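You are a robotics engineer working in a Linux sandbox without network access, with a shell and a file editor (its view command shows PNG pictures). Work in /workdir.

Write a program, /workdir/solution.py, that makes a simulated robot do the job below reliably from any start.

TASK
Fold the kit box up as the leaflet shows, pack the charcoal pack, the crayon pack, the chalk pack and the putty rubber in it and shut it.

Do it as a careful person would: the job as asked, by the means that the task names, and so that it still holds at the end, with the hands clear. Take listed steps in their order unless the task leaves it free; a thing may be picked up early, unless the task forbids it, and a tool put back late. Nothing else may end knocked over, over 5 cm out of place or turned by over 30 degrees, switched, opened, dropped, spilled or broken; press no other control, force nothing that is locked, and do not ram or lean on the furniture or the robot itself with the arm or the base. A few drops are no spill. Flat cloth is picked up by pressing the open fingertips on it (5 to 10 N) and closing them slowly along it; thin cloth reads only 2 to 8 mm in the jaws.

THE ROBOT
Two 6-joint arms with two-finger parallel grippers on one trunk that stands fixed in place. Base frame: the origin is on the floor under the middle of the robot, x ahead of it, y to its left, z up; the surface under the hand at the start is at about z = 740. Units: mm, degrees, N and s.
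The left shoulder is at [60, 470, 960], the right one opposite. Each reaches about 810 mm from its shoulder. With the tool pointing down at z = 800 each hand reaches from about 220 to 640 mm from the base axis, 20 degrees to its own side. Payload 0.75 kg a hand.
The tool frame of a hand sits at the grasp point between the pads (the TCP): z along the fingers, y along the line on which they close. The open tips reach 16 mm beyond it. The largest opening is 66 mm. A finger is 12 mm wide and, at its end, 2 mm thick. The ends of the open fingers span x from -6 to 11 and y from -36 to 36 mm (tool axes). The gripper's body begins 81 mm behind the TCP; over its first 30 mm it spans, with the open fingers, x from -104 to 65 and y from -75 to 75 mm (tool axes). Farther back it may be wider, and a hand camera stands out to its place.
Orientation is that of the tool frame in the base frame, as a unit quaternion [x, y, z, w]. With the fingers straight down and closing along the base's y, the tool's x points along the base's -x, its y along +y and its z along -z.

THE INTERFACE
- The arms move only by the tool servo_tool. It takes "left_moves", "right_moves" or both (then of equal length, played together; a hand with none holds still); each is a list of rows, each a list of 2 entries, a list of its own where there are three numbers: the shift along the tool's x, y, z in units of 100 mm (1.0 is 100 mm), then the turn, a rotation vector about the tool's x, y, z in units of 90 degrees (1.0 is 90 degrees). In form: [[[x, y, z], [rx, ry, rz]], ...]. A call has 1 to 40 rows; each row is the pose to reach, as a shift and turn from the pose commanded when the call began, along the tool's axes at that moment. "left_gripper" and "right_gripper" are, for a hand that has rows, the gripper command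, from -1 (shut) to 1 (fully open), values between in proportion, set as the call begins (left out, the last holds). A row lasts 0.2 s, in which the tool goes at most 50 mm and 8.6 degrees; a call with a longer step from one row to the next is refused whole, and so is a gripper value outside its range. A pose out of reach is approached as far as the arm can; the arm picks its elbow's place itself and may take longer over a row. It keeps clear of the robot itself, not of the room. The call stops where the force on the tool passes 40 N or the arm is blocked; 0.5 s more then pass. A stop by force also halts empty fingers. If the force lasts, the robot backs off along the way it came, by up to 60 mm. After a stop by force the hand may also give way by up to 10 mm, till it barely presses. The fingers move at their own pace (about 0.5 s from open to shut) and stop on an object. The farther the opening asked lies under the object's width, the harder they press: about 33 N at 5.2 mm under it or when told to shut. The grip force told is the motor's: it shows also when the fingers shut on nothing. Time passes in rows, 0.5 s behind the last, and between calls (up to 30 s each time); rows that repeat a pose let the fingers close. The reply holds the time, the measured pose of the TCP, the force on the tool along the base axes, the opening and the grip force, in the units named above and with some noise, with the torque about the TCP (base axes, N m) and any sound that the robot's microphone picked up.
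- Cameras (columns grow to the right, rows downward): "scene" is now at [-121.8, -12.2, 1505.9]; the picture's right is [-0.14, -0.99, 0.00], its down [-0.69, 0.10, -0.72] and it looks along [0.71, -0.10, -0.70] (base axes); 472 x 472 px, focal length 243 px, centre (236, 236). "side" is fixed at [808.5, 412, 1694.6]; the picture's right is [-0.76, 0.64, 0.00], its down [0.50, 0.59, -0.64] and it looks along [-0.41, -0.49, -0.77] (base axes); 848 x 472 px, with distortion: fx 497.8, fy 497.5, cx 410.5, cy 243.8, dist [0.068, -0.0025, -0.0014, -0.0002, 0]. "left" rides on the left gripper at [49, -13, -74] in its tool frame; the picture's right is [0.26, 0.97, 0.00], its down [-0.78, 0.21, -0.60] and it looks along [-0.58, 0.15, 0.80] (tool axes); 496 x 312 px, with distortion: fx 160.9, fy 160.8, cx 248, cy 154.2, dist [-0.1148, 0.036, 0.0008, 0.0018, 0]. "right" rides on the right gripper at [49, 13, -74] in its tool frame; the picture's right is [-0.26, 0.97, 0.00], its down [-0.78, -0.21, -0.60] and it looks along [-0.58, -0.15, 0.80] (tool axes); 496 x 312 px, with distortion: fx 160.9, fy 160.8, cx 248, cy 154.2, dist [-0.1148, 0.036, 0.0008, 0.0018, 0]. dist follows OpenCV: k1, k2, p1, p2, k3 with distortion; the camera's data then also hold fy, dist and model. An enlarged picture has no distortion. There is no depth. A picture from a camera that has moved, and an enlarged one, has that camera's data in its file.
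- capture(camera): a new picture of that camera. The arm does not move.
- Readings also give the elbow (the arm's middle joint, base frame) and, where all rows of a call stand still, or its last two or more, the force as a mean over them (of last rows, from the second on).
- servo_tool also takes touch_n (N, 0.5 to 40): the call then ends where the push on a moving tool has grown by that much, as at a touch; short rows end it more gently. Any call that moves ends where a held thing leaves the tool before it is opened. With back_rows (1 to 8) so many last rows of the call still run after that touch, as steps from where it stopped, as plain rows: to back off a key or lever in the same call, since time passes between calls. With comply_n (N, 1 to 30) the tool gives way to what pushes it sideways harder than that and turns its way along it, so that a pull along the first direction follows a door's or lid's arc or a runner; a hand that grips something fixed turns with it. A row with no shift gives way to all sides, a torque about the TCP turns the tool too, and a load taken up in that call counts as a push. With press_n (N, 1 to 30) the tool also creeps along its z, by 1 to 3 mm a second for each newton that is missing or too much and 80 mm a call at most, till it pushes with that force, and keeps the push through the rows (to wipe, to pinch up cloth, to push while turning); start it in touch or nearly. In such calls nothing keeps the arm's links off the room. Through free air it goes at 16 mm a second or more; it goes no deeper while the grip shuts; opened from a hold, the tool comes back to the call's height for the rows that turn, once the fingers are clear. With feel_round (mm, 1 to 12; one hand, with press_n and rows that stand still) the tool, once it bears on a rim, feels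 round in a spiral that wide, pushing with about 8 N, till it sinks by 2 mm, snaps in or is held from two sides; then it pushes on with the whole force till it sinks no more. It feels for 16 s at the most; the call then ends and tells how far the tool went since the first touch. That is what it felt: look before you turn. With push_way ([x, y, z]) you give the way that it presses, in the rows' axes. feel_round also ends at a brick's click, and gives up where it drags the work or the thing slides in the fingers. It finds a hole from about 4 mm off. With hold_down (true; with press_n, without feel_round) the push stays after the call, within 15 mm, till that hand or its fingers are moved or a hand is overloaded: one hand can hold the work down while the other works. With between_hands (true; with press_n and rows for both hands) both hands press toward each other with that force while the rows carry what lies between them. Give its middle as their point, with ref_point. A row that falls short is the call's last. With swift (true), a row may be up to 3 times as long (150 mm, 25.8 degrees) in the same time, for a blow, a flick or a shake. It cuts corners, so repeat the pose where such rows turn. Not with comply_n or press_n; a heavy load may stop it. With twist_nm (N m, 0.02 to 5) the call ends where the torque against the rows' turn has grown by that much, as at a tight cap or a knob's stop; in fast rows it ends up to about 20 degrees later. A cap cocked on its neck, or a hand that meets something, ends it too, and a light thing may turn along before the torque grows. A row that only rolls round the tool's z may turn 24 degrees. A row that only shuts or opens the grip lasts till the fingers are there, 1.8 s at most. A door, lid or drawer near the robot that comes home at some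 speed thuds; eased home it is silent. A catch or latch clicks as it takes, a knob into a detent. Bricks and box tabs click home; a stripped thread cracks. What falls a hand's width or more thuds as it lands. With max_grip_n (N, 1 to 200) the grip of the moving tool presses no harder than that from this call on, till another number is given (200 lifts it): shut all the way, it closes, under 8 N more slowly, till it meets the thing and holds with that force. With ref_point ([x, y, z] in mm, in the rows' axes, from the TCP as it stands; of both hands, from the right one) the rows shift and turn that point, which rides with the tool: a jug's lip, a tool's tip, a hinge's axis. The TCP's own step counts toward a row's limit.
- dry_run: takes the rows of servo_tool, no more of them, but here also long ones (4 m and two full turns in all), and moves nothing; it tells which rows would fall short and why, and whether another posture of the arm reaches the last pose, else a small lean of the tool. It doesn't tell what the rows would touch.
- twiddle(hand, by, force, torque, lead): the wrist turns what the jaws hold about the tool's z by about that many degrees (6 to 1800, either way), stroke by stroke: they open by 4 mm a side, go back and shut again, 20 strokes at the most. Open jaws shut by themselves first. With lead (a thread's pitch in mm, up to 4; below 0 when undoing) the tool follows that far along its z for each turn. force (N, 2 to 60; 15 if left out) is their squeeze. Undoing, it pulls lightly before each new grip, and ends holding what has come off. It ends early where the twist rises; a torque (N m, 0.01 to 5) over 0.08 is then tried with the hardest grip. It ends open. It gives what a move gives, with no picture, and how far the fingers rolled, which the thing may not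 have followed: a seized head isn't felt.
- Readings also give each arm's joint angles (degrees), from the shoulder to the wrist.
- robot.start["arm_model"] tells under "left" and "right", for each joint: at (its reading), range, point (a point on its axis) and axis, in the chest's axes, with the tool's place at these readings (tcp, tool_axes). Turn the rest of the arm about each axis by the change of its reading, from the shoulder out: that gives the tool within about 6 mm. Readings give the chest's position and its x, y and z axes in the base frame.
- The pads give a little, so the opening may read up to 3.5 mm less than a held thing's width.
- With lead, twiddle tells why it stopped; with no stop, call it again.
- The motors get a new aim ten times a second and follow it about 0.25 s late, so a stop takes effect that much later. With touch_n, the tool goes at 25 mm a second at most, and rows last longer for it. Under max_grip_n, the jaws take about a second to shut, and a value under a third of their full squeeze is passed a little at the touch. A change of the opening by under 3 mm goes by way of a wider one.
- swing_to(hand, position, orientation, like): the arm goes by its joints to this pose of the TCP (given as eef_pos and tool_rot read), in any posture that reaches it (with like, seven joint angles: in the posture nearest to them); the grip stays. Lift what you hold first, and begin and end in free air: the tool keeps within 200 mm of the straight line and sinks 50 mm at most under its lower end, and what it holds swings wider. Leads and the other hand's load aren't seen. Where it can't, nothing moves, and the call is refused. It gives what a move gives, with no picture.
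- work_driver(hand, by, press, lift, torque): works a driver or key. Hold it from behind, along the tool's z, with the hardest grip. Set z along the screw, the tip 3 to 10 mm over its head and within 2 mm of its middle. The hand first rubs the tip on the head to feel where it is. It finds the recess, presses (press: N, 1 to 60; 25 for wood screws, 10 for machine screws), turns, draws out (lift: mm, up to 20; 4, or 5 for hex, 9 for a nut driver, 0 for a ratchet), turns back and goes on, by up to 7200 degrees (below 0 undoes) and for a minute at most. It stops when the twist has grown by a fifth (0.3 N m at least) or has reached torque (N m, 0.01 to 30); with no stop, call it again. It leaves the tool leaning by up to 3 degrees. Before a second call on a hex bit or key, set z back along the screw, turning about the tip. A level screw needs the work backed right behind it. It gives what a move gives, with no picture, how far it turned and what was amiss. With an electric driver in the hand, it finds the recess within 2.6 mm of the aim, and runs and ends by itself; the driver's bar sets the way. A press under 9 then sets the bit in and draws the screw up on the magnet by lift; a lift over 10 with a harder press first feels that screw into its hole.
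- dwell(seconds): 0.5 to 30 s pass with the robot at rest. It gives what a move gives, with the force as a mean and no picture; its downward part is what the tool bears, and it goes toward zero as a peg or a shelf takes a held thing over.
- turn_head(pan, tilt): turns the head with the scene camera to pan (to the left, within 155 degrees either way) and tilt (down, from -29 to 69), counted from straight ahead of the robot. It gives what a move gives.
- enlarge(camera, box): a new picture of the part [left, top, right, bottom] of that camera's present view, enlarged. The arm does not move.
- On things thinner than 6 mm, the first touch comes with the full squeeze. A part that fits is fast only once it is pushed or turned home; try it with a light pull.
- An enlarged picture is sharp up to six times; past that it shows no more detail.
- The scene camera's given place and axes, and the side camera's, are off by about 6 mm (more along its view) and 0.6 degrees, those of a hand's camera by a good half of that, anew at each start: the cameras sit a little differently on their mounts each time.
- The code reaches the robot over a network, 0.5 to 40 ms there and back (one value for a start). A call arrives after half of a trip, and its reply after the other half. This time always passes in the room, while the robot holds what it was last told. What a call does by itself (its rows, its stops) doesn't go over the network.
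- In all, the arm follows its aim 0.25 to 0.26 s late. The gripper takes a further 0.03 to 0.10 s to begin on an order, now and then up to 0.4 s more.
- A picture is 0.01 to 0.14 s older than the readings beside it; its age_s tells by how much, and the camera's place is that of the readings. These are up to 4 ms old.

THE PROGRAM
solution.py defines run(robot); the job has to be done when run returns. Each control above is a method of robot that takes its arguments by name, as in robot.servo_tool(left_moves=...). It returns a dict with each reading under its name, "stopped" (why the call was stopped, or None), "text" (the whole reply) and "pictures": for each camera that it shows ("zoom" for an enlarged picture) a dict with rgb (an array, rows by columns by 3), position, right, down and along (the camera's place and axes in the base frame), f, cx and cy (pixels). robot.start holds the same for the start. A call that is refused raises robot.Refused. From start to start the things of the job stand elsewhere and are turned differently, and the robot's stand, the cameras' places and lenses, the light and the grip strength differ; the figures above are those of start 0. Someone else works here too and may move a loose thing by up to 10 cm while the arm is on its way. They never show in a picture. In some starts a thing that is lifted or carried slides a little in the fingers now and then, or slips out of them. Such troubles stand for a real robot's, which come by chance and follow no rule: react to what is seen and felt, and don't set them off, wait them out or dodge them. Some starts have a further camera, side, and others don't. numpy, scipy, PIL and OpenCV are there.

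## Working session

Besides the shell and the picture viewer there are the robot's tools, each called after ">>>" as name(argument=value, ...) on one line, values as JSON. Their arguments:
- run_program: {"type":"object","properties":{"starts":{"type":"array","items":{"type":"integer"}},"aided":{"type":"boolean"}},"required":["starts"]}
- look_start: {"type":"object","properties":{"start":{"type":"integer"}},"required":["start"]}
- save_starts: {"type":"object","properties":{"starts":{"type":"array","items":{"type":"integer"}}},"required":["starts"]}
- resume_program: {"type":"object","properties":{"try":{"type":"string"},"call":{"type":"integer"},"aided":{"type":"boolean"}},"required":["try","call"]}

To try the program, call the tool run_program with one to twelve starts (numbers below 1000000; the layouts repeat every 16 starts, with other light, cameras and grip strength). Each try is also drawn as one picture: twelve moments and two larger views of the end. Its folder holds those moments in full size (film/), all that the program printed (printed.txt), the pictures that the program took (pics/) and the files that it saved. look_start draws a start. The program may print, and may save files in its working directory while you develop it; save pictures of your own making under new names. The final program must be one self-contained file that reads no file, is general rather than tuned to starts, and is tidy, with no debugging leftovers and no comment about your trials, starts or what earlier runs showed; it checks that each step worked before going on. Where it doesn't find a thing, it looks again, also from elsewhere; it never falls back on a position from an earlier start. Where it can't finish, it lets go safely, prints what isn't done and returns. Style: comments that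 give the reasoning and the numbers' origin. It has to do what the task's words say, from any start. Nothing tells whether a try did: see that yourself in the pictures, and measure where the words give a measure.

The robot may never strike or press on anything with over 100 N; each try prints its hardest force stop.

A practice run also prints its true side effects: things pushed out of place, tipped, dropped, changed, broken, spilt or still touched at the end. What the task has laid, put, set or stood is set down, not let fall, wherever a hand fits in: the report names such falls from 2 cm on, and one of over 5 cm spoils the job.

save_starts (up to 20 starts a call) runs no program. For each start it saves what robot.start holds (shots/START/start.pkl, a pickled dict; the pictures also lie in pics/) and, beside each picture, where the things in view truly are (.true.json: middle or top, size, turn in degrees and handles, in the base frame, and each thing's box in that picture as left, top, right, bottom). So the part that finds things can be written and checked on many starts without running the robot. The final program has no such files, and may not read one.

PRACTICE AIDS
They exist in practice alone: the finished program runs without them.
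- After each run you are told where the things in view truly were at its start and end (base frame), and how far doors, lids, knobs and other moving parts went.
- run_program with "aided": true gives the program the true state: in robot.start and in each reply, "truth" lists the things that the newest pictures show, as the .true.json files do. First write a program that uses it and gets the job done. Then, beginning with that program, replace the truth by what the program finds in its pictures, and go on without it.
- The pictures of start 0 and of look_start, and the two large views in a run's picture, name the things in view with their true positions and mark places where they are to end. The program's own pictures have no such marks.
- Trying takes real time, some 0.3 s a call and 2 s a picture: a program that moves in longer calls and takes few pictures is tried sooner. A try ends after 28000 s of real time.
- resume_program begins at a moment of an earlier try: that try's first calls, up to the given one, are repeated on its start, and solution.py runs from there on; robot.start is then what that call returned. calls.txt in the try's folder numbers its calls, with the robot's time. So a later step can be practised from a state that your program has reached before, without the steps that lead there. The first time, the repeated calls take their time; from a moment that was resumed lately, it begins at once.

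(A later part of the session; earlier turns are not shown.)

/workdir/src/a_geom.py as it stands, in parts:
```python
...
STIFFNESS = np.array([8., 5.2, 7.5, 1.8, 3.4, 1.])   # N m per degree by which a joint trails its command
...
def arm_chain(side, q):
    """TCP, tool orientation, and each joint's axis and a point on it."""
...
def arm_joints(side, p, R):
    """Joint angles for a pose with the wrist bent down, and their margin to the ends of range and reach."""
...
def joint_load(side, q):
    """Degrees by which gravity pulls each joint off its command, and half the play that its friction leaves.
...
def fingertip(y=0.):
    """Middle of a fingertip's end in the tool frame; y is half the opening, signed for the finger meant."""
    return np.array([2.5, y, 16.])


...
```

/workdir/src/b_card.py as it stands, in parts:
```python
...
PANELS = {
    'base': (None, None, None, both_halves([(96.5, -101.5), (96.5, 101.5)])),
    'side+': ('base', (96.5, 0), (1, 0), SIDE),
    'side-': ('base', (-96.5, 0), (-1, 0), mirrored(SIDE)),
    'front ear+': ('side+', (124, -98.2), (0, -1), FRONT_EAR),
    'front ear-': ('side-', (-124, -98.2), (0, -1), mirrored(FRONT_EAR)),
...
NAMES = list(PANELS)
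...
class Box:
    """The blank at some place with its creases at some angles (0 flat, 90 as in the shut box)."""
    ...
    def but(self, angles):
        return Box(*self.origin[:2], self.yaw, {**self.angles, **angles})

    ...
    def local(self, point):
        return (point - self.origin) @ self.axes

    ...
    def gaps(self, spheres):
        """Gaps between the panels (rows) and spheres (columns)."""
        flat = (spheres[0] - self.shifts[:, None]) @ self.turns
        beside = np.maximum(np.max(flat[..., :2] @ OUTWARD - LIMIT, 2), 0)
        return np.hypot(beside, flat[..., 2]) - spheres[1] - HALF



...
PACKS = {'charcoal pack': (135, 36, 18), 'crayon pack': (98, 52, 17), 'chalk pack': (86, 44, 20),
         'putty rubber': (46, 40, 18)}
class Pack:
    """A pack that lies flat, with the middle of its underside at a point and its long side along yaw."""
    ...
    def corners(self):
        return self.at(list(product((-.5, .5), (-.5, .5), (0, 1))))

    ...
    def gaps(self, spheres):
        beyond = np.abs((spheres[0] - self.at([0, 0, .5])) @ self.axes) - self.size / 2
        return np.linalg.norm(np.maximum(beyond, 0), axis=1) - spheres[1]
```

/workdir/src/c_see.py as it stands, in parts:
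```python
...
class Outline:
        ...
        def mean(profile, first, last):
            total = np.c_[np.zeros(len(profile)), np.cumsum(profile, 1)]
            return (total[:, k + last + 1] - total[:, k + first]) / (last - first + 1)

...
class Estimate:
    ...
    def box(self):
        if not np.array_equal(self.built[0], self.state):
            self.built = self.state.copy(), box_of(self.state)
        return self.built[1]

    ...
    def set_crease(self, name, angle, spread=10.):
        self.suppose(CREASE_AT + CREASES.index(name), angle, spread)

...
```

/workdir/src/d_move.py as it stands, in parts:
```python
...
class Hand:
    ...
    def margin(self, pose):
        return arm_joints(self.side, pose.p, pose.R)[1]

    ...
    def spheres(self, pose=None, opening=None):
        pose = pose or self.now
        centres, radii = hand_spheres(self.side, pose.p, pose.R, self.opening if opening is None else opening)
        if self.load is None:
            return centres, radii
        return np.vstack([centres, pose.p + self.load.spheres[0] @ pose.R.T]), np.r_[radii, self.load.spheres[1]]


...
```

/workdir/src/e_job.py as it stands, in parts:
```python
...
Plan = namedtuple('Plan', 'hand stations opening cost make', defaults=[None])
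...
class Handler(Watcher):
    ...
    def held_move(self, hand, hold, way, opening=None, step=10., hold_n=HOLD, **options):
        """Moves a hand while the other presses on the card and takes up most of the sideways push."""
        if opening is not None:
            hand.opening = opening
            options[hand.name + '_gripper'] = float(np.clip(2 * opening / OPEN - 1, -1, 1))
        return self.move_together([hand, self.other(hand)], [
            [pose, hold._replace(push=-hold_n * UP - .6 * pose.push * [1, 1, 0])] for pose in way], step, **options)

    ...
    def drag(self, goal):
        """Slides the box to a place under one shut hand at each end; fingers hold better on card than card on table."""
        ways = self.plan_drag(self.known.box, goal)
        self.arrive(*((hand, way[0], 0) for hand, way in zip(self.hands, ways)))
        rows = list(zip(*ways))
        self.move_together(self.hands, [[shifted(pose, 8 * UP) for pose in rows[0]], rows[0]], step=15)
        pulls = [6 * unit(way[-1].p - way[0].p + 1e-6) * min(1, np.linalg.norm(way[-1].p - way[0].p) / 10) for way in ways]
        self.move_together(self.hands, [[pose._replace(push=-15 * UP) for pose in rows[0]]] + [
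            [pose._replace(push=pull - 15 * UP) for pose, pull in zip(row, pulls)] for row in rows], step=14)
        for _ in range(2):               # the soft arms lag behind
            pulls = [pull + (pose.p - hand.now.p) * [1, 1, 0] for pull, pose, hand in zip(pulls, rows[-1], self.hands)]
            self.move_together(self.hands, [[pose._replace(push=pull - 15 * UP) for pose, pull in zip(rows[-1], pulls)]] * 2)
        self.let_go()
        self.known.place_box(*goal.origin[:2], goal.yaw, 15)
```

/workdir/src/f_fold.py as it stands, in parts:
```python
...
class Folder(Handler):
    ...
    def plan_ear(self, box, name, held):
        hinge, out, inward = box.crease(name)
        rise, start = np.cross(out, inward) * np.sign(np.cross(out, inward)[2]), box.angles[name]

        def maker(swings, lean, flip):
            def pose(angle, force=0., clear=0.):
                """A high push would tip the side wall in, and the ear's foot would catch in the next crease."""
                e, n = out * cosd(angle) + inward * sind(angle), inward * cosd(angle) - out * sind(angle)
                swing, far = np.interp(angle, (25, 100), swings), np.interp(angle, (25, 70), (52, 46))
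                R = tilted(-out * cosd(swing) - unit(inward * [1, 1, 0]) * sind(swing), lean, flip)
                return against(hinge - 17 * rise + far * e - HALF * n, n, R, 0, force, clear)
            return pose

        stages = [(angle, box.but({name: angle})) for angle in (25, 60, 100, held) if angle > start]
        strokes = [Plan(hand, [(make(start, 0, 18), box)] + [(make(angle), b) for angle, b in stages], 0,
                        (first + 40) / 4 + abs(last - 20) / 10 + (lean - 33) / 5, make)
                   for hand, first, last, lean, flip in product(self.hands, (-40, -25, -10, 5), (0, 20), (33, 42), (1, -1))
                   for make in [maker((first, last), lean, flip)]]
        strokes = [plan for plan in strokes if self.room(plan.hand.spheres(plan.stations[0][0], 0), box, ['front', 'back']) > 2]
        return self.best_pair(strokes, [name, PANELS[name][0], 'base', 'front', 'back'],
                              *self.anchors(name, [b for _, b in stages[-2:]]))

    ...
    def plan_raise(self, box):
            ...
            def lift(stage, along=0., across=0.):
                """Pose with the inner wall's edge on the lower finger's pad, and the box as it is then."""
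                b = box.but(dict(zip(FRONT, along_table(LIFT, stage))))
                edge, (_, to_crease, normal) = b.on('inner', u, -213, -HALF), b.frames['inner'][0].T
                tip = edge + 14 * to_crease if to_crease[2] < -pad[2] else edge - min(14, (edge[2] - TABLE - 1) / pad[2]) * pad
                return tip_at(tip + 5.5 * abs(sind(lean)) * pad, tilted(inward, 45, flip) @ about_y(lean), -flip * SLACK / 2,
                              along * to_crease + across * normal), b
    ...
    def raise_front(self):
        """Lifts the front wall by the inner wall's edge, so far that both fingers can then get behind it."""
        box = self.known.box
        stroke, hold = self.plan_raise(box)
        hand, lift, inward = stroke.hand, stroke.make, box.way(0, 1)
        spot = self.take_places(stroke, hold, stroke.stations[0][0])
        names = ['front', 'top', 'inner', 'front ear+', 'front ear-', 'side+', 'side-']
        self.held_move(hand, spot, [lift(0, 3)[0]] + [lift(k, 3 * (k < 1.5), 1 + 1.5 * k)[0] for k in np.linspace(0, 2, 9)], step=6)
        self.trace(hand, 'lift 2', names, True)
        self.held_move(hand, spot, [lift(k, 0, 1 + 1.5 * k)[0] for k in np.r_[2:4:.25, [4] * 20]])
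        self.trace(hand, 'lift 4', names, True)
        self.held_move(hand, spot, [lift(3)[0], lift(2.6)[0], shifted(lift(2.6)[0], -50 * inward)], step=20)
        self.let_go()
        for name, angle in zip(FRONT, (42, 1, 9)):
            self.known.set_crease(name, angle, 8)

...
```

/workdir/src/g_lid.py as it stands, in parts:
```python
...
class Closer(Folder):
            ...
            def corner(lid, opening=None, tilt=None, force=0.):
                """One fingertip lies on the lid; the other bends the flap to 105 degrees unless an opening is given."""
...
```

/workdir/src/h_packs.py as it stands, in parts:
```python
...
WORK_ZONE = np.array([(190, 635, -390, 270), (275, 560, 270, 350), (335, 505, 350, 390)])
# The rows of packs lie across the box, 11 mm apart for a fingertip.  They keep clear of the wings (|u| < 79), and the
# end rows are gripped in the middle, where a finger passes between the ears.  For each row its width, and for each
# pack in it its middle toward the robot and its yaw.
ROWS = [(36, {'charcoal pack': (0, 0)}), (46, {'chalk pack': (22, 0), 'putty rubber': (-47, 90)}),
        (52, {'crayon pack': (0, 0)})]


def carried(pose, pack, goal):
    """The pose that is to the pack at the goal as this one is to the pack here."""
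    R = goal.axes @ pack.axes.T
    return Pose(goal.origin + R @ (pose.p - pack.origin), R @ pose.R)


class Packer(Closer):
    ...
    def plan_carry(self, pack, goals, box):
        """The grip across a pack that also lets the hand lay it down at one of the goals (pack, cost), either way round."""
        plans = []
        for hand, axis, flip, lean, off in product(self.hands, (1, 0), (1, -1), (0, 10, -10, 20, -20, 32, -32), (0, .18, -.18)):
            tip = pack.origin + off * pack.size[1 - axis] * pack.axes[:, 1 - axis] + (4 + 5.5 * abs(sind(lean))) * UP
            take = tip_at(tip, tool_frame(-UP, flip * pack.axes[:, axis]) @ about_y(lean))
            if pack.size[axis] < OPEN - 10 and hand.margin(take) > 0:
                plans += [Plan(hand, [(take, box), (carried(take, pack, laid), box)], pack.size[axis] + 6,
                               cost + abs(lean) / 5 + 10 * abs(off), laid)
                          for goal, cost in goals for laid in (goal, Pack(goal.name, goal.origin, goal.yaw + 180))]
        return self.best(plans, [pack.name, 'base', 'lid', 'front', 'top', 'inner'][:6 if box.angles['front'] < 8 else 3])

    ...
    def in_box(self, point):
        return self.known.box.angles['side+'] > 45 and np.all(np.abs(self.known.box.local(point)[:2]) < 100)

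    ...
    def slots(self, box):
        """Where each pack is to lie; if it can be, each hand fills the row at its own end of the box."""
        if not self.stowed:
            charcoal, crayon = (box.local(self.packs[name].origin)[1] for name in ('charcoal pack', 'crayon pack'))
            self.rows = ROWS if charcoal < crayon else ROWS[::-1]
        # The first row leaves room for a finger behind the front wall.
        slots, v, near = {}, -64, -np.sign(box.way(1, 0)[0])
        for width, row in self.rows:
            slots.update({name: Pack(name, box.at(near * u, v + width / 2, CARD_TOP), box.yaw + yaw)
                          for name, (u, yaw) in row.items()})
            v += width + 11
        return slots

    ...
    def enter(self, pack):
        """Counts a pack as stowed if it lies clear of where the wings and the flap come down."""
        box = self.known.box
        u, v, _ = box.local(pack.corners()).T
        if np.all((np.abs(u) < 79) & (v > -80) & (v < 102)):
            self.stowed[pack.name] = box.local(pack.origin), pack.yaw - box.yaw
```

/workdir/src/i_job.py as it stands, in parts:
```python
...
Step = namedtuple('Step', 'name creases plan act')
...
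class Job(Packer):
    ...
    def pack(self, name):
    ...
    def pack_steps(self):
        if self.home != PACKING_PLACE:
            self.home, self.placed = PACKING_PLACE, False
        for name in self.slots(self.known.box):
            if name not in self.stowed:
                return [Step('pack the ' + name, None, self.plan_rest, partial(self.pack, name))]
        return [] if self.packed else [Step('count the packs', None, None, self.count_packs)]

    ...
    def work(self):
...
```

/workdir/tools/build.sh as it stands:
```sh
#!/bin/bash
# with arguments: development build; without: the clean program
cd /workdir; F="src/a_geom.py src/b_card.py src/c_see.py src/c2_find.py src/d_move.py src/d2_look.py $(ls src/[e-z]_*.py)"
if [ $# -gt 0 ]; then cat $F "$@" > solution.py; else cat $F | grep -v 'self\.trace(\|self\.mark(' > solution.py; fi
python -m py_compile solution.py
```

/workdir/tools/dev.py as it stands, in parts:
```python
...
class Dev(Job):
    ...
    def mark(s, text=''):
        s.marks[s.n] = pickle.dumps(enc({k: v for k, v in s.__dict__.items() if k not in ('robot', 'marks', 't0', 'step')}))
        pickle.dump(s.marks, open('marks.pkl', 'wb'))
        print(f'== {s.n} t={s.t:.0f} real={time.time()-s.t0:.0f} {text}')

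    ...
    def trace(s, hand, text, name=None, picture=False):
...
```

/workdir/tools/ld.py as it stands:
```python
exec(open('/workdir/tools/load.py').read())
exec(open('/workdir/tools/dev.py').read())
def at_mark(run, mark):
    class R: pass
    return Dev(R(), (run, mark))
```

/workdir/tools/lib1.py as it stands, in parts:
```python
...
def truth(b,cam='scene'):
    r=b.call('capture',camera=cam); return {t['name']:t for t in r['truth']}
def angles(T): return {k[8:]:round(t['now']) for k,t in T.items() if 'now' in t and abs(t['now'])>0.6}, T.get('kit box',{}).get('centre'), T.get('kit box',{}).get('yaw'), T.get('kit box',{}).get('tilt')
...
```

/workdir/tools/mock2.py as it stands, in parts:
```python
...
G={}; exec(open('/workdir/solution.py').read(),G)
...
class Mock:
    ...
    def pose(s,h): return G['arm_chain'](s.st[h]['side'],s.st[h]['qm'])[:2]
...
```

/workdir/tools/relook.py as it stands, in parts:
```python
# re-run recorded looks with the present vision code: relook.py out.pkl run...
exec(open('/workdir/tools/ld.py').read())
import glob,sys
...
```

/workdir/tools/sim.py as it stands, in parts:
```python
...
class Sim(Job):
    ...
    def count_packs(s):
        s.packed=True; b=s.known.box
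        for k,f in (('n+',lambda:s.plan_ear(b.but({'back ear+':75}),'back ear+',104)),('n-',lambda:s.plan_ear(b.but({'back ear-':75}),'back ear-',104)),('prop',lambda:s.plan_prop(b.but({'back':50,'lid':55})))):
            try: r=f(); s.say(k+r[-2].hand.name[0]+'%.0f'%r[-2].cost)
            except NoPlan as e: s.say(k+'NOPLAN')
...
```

```bash
cd /workdir; export OMP_NUM_THREADS=1 OPENBLAS_NUM_THREADS=1; cat > tools/sub.py <<'E'
def sub(p,*pairs):
    p='/workdir/src/'+p; s=open(p).read()
    for a,b in zip(pairs[::2],pairs[1::2]):
        assert s.count(a)==1,(p,s.count(a),a)
        s=s.replace(a,b)
    open(p,'w').write(s)
E
python - <<'E'
exec(open('/workdir/tools/sub.py').read())
sub('h_packs.py',
'''# The rows of packs lie across the box, 11 mm apart for a fingertip.  They keep clear of the wings (|u| < 79), and the
# end rows are gripped in the middle, where a finger passes between the ears.  For each row its width, and for each
# pack in it its middle toward the robot and its yaw.
ROWS = [(36, {'charcoal pack': (0, 0)}), (46, {'chalk pack': (22, 0), 'putty rubber': (-47, 90)}),
        (52, {'crayon pack': (0, 0)})]
''','''# The rows of packs lie across the box, 11 mm apart for a fingertip, and keep clear of the wings (|u| < 79).  For each
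# row its width, and for each pack in it its middle toward the robot and its yaw.  The rubber is gripped along its row,
# so it goes in first, and lies near the robot, where the hand need not lean over the ears.
ROWS = [(36, {'charcoal pack': (0, 0)}), (52, {'crayon pack': (12, 0)}),
        (46, {'putty rubber': (43, 90), 'chalk pack': (-30, 0)})]
''',
'''            charcoal, crayon = (box.local(self.packs[name].origin)[1] for name in ('charcoal pack', 'crayon pack'))
            self.rows = ROWS if charcoal < crayon else ROWS[::-1]
''','''            charcoal, chalk = (box.local(self.packs[name].origin)[1] for name in ('charcoal pack', 'chalk pack'))
            self.rows = ROWS if charcoal < chalk else ROWS[::-1]
''')
sub('f_fold.py','''[name, PANELS[name][0], 'base', 'front', 'back'],''','''[name, PANELS[name][0], 'base', 'front', 'back', *self.stowed],''')
E
cat > /tmp/a.py <<'E'
exec(open('/workdir/tools/ld.py').read())
import glob,sys,re
for run in sys.argv[1:]:
    run='077_start'+run
    ms=[int(l.split()[1]) for l in open(f'runs/{run}/trace.txt') if l.startswith('==') and 'pack the' in l]
    d=at_mark(run,ms[1]); d.stowed={}; b=d.known.box; out=[run[-3:]]
    for name,slot in d.slots(b).items():
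        try:
            p=d.plan_carry(d.packs[name],[(slot,0)],b); put=p.stations[1][0]; g=b.gaps(p.hand.spheres(put,p.opening+3)).min(1); g[0]=99
            out.append('%s %s(%.0f,%.0f) lean%.0f %s%.0f m%.0f'%(name[:4],p.hand.name[0],*d.packs[name].origin[:2],np.degrees(np.arccos(-put.R[2,2].clip(-1,1))),NAMES[g.argmin()].replace('back ear','BE'),g.min(),p.hand.margin(put)))
        except NoPlan: out.append(name[:4]+' NOPLAN')
        d.packs[name]=slot; d.enter(slot)
    for k,f in (('n+',lambda:d.plan_ear(b.but({'back ear+':75}),'back ear+',104)),('n-',lambda:d.plan_ear(b.but({'back ear-':75}),'back ear-',104))):
        try: r=f(); out.append(k+r[-2].hand.name[0]+'%.0f'%r[-2].cost)
        except NoPlan as e: out.append(k+'NOPLAN')
    print(' | '.join(out))
E
python /tmp/a.py 418 419 420 422 424 425 & python /tmp/a.py 427 428 429 431 432; wait
```

```text
427 | char l(416,468) lean0 inner-1 m19 | cray l(588,368) lean0 side+40 m11 | putt r(280,-408) lean0 side+0 m18 | chal r(558,-443) lean0 BE-4 m10 | n+r0 | n-r0
428 | char l(316,456) lean0 inner-1 m19 | cray l(556,421) lean0 BE+38 m11 | putt r(320,-476) lean0 side+1 m19 | chal r(407,-458) lean0 back5 m11 | n+r0 | n-r0
429 | char l(369,439) lean0 inner-1 m19 | cray l(555,421) lean0 BE+40 m11 | putt r(334,-582) lean0 side+0 m20 | chal r(424,-544) lean0 BE-3 m11 | n+r0 | n-r0
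431 | char l(560,436) lean0 inner-1 m18 | cray l(408,441) lean0 BE+39 m11 | putt r(568,-404) lean0 side+0 m19 | chal r(348,-496) lean0 BE-4 m10 | n+r0 | n-r0
432 | char l(372,440) lean0 inner-1 m18 | cray l(555,426) lean0 BE+37 m10 | putt r(412,-616) lean0 side+-0 m18 | chal r(360,-508) lean0 BE-4 m10 | n+r0 | n-r0
418 | char l(264,476) lean0 inner-1 m19 | cray l(500,484) lean0 BE+36 m12 | putt r(555,-443) lean0 side+-0 m18 | chal r(446,-442) lean0 BE-4 m9 | n+r0 | n-r0
419 | putt r(334,-444) lean0 side-1 m23 | chal r(483,-441) lean0 inner-0 m14 | cray l(616,516) lean10 BE-25 m9 | char l(480,544) lean0 back4 m13 | n+l0 | n-l0
420 | char l(508,432) lean0 inner-1 m18 | cray l(648,364) lean10 side+24 m16 | putt r(492,-496) lean0 side+1 m16 | chal r(628,-556) lean0 BE-4 m8 | n+r0 | n-r0
422 | char l(260,508) lean0 inner-1 m18 | cray l(600,364) lean0 BE+35 m11 | putt r(449,-444) lean0 side+1 m18 | chal r(555,-441) lean0 BE-3 m9 | n+r0 | n-r0
424 | char l(404,443) lean0 inner-1 m19 | cray l(553,420) lean0 BE+39 m12 | putt r(272,-452) lean0 side+0 m19 | chal r(424,-520) lean0 BE-3 m11 | n+r0 | n-r0
425 | char l(373,442) lean0 inner-1 m18 | cray l(554,421) lean0 BE+36 m10 | putt r(540,-512) lean0 side+1 m19 | chal r(517,-603) lean0 back5 m12 | n+r0 | n-r0
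```

```bash
cd /workdir; export OMP_NUM_THREADS=1 OPENBLAS_NUM_THREADS=1; python - <<'E'
exec(open('/workdir/tools/sub.py').read())
sub('h_packs.py',
'''                plans += [Plan(hand, [(take, box), (carried(take, pack, laid), box)], pack.size[axis] + 6,
                               cost + abs(lean) / 5 + 10 * abs(off), laid)
                          for goal, cost in goals for laid in (goal, Pack(goal.name, goal.origin, goal.yaw + 180))]
''','''                # In the box, the fingers have most room in the middle, between the ears.
                plans += [Plan(hand, [(take, box), (put, box)], pack.size[axis] + 6,
                               cost + abs(lean) / 5 + 10 * abs(off) + self.in_box(put.p) * abs(box.local(put.p)[0]) / 5, laid)
                          for goal, cost in goals for laid in (goal, Pack(goal.name, goal.origin, goal.yaw + 180))
                          for put in [carried(take, pack, laid)]]
''')
E
python /tmp/a.py 418 419 420 | cut -c1-230; sed -n 60,100p tools/mock2.py
```

```text
418 | char l(264,476) lean10 inner-1 m23 | cray l(500,484) lean0 BE+37 m11 | putt r(555,-443) lean0 side+-0 m18 | chal r(446,-442) lean10 back6 m15 | n+r0 | n-r0
419 | putt r(334,-444) lean0 side-1 m23 | chal r(483,-441) lean0 inner-0 m16 | cray l(616,516) lean10 BE-25 m9 | char l(480,544) lean0 back4 m13 | n+l0 | n-l0
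420 | char l(508,432) lean0 inner-1 m18 | cray l(648,364) lean10 side+24 m16 | putt r(492,-496) lean0 side+1 m16 | chal r(628,-556) lean0 BE-4 m8 | n+r0 | n-r0
    def capture(s,camera):
        r=s.reply(); c=dict(s.start['pictures'][camera])
        if camera in s.st:
            p,R=s.pose(camera); A=R@s.mount[camera][1]; c.update(position=p+R@s.mount[camera][0],right=A[:,0],down=A[:,1],along=A[:,2])
        r['pictures']={camera:s.draw(c)}; return r
    def enlarge(s,camera,box):
        r=s.reply(); c=dict(s.start['pictures'][camera]); k=c['rgb'].shape[1]/(box[2]-box[0])
        c.update(f=c['f']*k,cx=(c['cx']-box[0])*k,cy=(c['cy']-box[1])*k); r['pictures']={'zoom':s.draw(c)}; return r
    def dwell(s,seconds): s.t+=seconds; return s.reply()
    def turn_head(s,pan,tilt): return s.reply()
if __name__=='__main__':
    os.makedirs('/tmp/mock',exist_ok=True); os.chdir('/tmp/mock')
    m=Mock(int(sys.argv[1])); od=G['Job'].drag
    def drag(j,g): od(j,g); m.want=g
    G['Job'].drag=drag; op=G['Job'].press_front
    def pf(j,u): op(j,u); j.clicks=2
    G['Job'].press_front=pf; G['LIMIT_S']=1e9; G['run'](m); print('mock ok, t=',m.t,'calls',m.calls)
```

```bash
cd /workdir; export OMP_NUM_THREADS=1 OPENBLAS_NUM_THREADS=1; sed -i 's/def pf(j,u): op(j,u)/def pf(j): op(j)/' tools/mock2.py; grep -n 'def joint_load' -A16 src/a_geom.py; cat > /tmp/a.py <<'E'
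exec(open('/workdir/tools/ld.py').read())
def fr(hand,pose):
    q=arm_joints(hand.side,pose.p,pose.R)[0]; _,_,axes,at=arm_chain(hand.side,q)
    J=np.c_[np.cross(axes,pose.p-at)/1000,axes]; sag,f=joint_load(hand.side,q); tau=f*STIFFNESS
    worst=max(np.linalg.norm(np.linalg.solve(J,tau*np.array(s))[:3]) for s in product((1,-1),repeat=6))
    return q.round(),round(worst)
for run,m in (('077_start424',430),('077_start424',456),('077_start426',None),('077_start427',None),('077_start428',None)):
    ms=[m] if m else [int(l.split()[1]) for l in open(f'runs/{run}/trace.txt') if l.startswith('==') and 'raise the' in l]
    for m in ms:
        d=at_mark(run,m); d.failures=d.tries['raise the front']; s,h=d.plan_raise(d.known.box)
        print(run,m,d.known.box.angles['inner'].round(1),d.known.box.angles['front'].round(1),s.hand.name,s.cost,fr(s.hand,s.make(0)[0]),h.hand.name,fr(h.hand,h.stations[0][0]), s.make(0)[0].p-s.make(1)[0].p)
E
python /tmp/a.py; ls runs/077_start424/pics | awk -F_ '$1>=440 && $1<=462' | grep png | tr '\n' ' '; grep -B3 'STOP' runs/077_start426/trace.txt | cut -c1-120
```

```text
121:def joint_load(side, q):
122-    """Degrees by which gravity pulls each joint off its command, and half the play that its friction leaves.
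123-
124-    The factors (degrees per metre of lever) were fitted to readings against commands in free air.
125-    """
126-    _, R, axes, at = arm_chain(side, q)
127-    elbow, wrist = at[2], at[3]
128-    hand = wrist + 100 * R[:, 2]
129-
130-    def lever(i, point):
131-        d = point - at[i]
132-        return (axes[i, 1] * d[0] - axes[i, 0] * d[1]) / 1000
133-
134-    sag = np.array([0, .32 * lever(1, elbow) + 1.23 * lever(1, wrist) + 1.46 * lever(1, hand),
135-                    .28 * lever(2, wrist) + 1.07 * lever(2, hand), 4.3 * lever(3, hand), 2.1 * lever(4, hand), 0])
136-    return sag, np.array([.16, .28 + 1.7 * abs(lever(1, hand)), .42, .17, .28, .18])
137-
077_start424 430 5.4 -0.1 left 0.0 (array([ 14.,  31., 124.,  84.,  42., -54.]), 26) right (array([53., 54., 65.,  0., 41., 90.]), 51) [ -1.4  11.1 -21.9]
077_start424 456 5.9 -0.6 left 1.0 (array([ 13.,  32., 121.,  82.,  42., -52.]), 27) right (array([ 54.,  53.,  65.,  -0.,  41., -90.]), 51) [ -1.4  11.1 -21.9]
077_start426 432 6.4 -0.1 left 0.0 (array([ 12.,  35., 114.,  72.,  46., -46.]), 28) right (array([47., 57., 65., 39., 38., 21.]), 53) [ -0.1  11.2 -21.9]
077_start426 458 6.4 -0.3 left 0.0 (array([ 12.,  35., 114.,  72.,  46., -46.]), 28) right (array([53., 57., 58., 16., 50., 41.]), 58) [ -0.1  11.2 -21.9]
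077_start427 458 5.8 -0.2 left 0.0 (array([ 13.,  34., 117.,  74.,  45., -49.]), 27) right (array([47., 55., 69., 41., 37., 18.]), 49) [ -0.2  11.2 -21.9]
077_start428 405 5.6 0.1 left 0.0 (array([ 12.,  34., 117.,  74.,  46., -49.]), 27) right (array([ 48.,  55.,  67.,  40.,  38., 109.]), 50) [ -0.1  11.2 -21.9]
441_zoom.png 442_zoom.png 448_scene.png 449_zoom.png 451_left.png 453_right.png 455_zoom.png 456_left.png [432] look [429.  47.] 181 err [ 0.9 -1.2] -0.3 | back ear+ 89/85 | inner 6/6
== 432 t=846 real=997 raise the front
[436] confirm 0.6 262/279 103/112
STOP 439 stopped in row 4 (left hand): the force on the tool passed its limit at 40 N (the readings are from after the s
```

```bash
cd /workdir; export OMP_NUM_THREADS=1 OPENBLAS_NUM_THREADS=1; python - <<'E'
exec(open('/workdir/tools/sub.py').read())
sub('f_fold.py',
'''        self.held_move(hand, spot, [lift(0, 3)[0]] + [lift(k, 3 * (k < 1.5), 1 + 1.5 * k)[0] for k in np.linspace(0, 2, 9)], step=6)
''','''        self.held_move(hand, spot, [lift(0, 3)[0]], step=2.5)            # the flat card is hard to a push along it
        self.held_move(hand, spot, [lift(k, 3 * (k < 1.5), 1 + 1.5 * k)[0] for k in np.linspace(0, 2, 9)], step=6)
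''')
sub('e_job.py','''for row in rows], step=14)''','''for row in rows], step=10)''')
E
cat > tools/x1.py <<'E'
FIX = False
LIMIT_S = 2600
EXERCISE = True

class Test(Dev):
    def advance(s):
        return s.t < LIMIT_S and super().advance()

    def drag(s, goal):
        super().drag(goal)

    def tow(s, goal):
        print(f'tow to {goal.origin[:2]} {goal.yaw:.0f}'); super().tow(goal)

    def count_packs(s):
        super().count_packs()
        b = s.known.box; t = s.truth.get('kit box')
        if t:
            tb = Box(*t['centre'][:2], t['yaw'], {})
            for n in PACKS:
                u, v, _ = tb.local(Pack(n, np.r_[s.truth[n]['centre'][:2], 743], s.truth[n]['yaw']).corners()).T
                e = b.local(s.packs[n].origin) if n in s.packs else np.zeros(3) * np.nan
                print('  ', n[:4], 'u%.0f..%.0f v%.0f..%.0f' % (u.min(), u.max(), v.min(), v.max()), 'err %.0f %.0f' % (e[0] - u.mean(), e[1] - v.mean()), n in s.stowed, end='')
            print()
        if s.packed and s.pick % 2 and not s.tries['ex restow']:
            s.tries['ex restow'] = 1; del s.stowed[list(PACKS)[s.pick // 2 % 4]]; s.packed = False

    def lid_steps(s):
        if s.pick % 3 == 0 and not s.tries['ex tow']:
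            b = s.known.box
            return [Step('ex tow', ['back'], None, lambda: s.tow(Box(b.origin[0] + 8, b.origin[1] + 25 * np.sign(b.origin[1]), b.yaw + 6, b.angles)))]
        if s.pick % 3 == 1:
            for name in ('back ear+', 'back ear-'):
                if not s.tries['nudge ' + name] and not s.tries['lift the lid']:
                    return [Step('nudge ' + name, [name], partial(s.plan_ear, name=name, held=104), partial(s.fold_ear, name, 87, 104))]
        return super().lid_steps()

    def tuck_lid(s, front, corner):
        if s.pick % 4 and not s.tries['ex abort']:
            s.tries['ex abort'] = 1; print('ABORTING SHUT')
            return super().tuck_lid(front, lambda lid, *a: corner(min(lid, 72 + 3 * (s.pick % 4)), *a))
        super().tuck_lid(front, corner)

@quiet
def run(robot):
    d = Test(robot)
    d.pick = int(abs(sum(robot.start['left_eef_pos']) + sum(robot.start['right_eef_pos'])) * 10) % 24
    print('pick', d.pick)
    d.work(); d.mark('end')
E
tools/build.sh tools/dev.py tools/x1.py; time python tools/mock2.py 0 2>&1 | tail -5; tail -30 /tmp/mock/trace.txt | cut -c1-130
```

```text
mock ok, t= 1257.9999999999993 calls 736
[629] measure char [404.  72.]
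[632] l gripped charcoal pack: e [ 0. -0. -0.] F [0. 0. 0.] w 35.0 g 0
[637] l laid: e [ 0. -1. -2.] F [0. 0. 0.] w 35.0 g 0
[641] measure char [404.  72.]
== 641 t=1107 real=165 count the packs
[650] look [404.  25.] -180
== 650 t=1121 real=169 ex tow
tow to [412.4  50.1] -174
[653] confirm 0.5 315/333 116/120
[667] look [405.  25.] -180
== 667 t=1143 real=173 lift the lid
[671] confirm 0.6 374/407 183/195
[676] r pinched: e [ 1.  0. -0.] F [0. 0. 0.] w 0.0 g 0
[679] r lifted: e [ 0.  0. -0.] F [0. 0. 0.] w 0.0 g 0
[691] look [405.  25.] -180 | back ear- 96/? | back 12/?
== 691 t=1183 real=178 shut the lid
[695] confirm 0.3 323/350 144/150
[701] r swung: e [ 1.  0. -2.] F [0. 0. 0.] w 0.0 g 0
[705] l taken: e [ 0. -0. -0.] F [0. 0. 0.] w 64.0 g 0
[709] r stop: e [-0.  0. -0.] F [0. 0. 0.] w 45.0 g 0
ABORTING SHUT
[712] l bent: e [ 0. -0. -0.] F [0. 0. 0.] w 42.2 g 0
[714] l tucked 74: e [ 0. -0. -0.] F [0. 0. 0.] w 42.2 g 0
[716] l tucked 80: e [ 0. -0. -0.] F [0. 0. 0.] w 42.2 g 0
[719] l opened: e [-0. -0. -0.] F [0. 0. 0.] w 64.0 g 0
[721] l home: e [ 0. -1. -1.] F [0. 0. 0.] w 64.0 g 0
[723] l off: e [ 0. -1. -1.] F [0. 0. 0.] w 64.0 g 0
[734] look [405.  24.] -180 | back ear+ 87/? | back 92/? | lid 88/?
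The box is packed and shut.
== 736 t=1258 real=188 end
real	3m8.772s
user	2m34.757s
sys	0m33.908s
```

```bash
cd /workdir; export OMP_NUM_THREADS=1 OPENBLAS_NUM_THREADS=1; cp tools/mock2.py /tmp/mock3.py; python - <<'E'
p='/tmp/mock3.py'; s=open(p).read()
s=s.replace("    G['Job'].press_front=pf;","""    os_=G['Job'].shut_lid
    def sl(j):
        os_(j); j.known.set_crease('back',50,1); j.known.set_crease('lid',55,1); m.want=j.known.box
    G['Job'].shut_lid=sl
    G['Job'].press_front=pf;""")
open('/workdir/tools/mock3.py','w').write(s)
E
python tools/mock3.py 3 2>&1 | tail -5; tail -22 /tmp/mock/trace.txt | cut -c1-130
```

```text
mock ok, t= 1253.0000000000002 calls 730
[666] l stop: e [ 0.  0. -0.] F [0. 0. 0.] w 45.0 g 0
ABORTING SHUT
[669] r bent: e [-0. -0. -0.] F [0. 0. 0.] w 42.2 g 0
[671] r tucked 74: e [-0. -0.  0.] F [0. 0. 0.] w 42.2 g 0
[673] r tucked 80: e [-0. -0.  0.] F [0. 0. 0.] w 42.2 g 0
[676] r opened: e [ 0. -0. -0.] F [0. 0. 0.] w 64.0 g 0
[678] r home: e [-0. -1. -1.] F [0. 0. 0.] w 64.0 g 0
[680] r off: e [-0. -1. -1.] F [0. 0. 0.] w 64.0 g 0
[691] look [406. -25.] -0 | back 50/? | lid 55/?
== 691 t=1186 real=183 shut the lid again
[695] confirm 0.3 254/294 139/151
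[699] l propped: e [-0. -1.  1.] F [0. 0. 0.] w 45.0 g 0
[703] r taken: e [-0. -0.  0.] F [0. 0. 0.] w 64.0 g 0
[706] r bent: e [-0. -0. -0.] F [0. 0. 0.] w 42.2 g 0
[708] r tucked 74: e [-0. -0.  0.] F [0. 0. 0.] w 42.2 g 0
[710] r tucked 80: e [-0. -0.  0.] F [0. 0. 0.] w 42.2 g 0
[713] r opened: e [ 0. -0. -0.] F [0. 0. 0.] w 64.0 g 0
[715] r home: e [-1. -1. -3.] F [0. 0. 0.] w 64.0 g 0
[717] r off: e [ 0. -0. -0.] F [0. 0. 0.] w 64.0 g 0
[728] look [406. -25.] -0 | back 90/? | lid 88/?
The box is packed and shut.
== 730 t=1253 real=192 end
```

```bash
cd /workdir && ls && wc -l src/*.py solution.py && cat tools/x1.py && cat tools/build.sh && cat tools/tr.sh
```

```text
__pycache__
log.pkl
old
pics
runs
shots
solution.py
src
start0
states.pkl
tools
views.pkl
   162 src/a_geom.py
   163 src/b_card.py
   128 src/c2_find.py
   292 src/c_see.py
   152 src/d2_look.py
   263 src/d_move.py
   183 src/e_job.py
   375 src/f_fold.py
   164 src/g_lid.py
   192 src/h_packs.py
   305 src/i_job.py
  2599 solution.py
  4978 total
FIX = False
LIMIT_S = 2600
EXERCISE = True

class Test(Dev):
    def advance(s):
        return s.t < LIMIT_S and super().advance()

    def drag(s, goal):
        super().drag(goal)

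    def tow(s, goal):
        print(f'tow to {goal.origin[:2]} {goal.yaw:.0f}'); super().tow(goal)

    def count_packs(s):
        super().count_packs()
        b = s.known.box; t = s.truth.get('kit box')
        if t:
            tb = Box(*t['centre'][:2], t['yaw'], {})
            for n in PACKS:
                u, v, _ = tb.local(Pack(n, np.r_[s.truth[n]['centre'][:2], 743], s.truth[n]['yaw']).corners()).T
                e = b.local(s.packs[n].origin) if n in s.packs else np.zeros(3) * np.nan
                print('  ', n[:4], 'u%.0f..%.0f v%.0f..%.0f' % (u.min(), u.max(), v.min(), v.max()), 'err %.0f %.0f' % (e[0] - u.mean(), e[1] - v.mean()), n in s.stowed, end='')
            print()
        if s.packed and s.pick % 2 and not s.tries['ex restow']:
            s.tries['ex restow'] = 1; del s.stowed[list(PACKS)[s.pick // 2 % 4]]; s.packed = False

    def lid_steps(s):
        if s.pick % 3 == 0 and not s.tries['ex tow']:
            b = s.known.box
            return [Step('ex tow', ['back'], None, lambda: s.tow(Box(b.origin[0] + 8, b.origin[1] + 25 * np.sign(b.origin[1]), b.yaw + 6, b.angles)))]
        if s.pick % 3 == 1:
            for name in ('back ear+', 'back ear-'):
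                if not s.tries['nudge ' + name] and not s.tries['lift the lid']:
                    return [Step('nudge ' + name, [name], partial(s.plan_ear, name=name, held=104), partial(s.fold_ear, name, 87, 104))]
        return super().lid_steps()

    def tuck_lid(s, front, corner):
        if s.pick % 4 and not s.tries['ex abort']:
            s.tries['ex abort'] = 1; print('ABORTING SHUT')
            return super().tuck_lid(front, lambda lid, *a: corner(min(lid, 72 + 3 * (s.pick % 4)), *a))
        super().tuck_lid(front, corner)

@quiet
def run(robot):
    d = Test(robot)
    d.pick = int(abs(sum(robot.start['left_eef_pos']) + sum(robot.start['right_eef_pos'])) * 10) % 24
    print('pick', d.pick)
    d.work(); d.mark('end')
#!/bin/bash
# with arguments: development build; without: the clean program
cd /workdir; F="src/a_geom.py src/b_card.py src/c_see.py src/c2_find.py src/d_move.py src/d2_look.py $(ls src/[e-z]_*.py)"
if [ $# -gt 0 ]; then cat $F "$@" > solution.py; else cat $F | grep -v 'self\.trace(\|self\.mark(' > solution.py; fi
python -m py_compile solution.py
#!/bin/bash
# short trace of a run: tr.sh NNN [tail lines] [start]
f=$(ls /workdir/runs/$1_start${3:-*}/trace.txt | head -1)
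sed 's/front ear/fe/g; s/back ear/be/g; s/side/s/g; s/  */ /g; s/\[ /[/g; s/\.0\b//g; s/ true / T/; s/ tilt 0//' $f | grep -v '^ *File\|^ *~\|^ *\^' | tail -${2:-60} | cut -c1-${W:-210}
```

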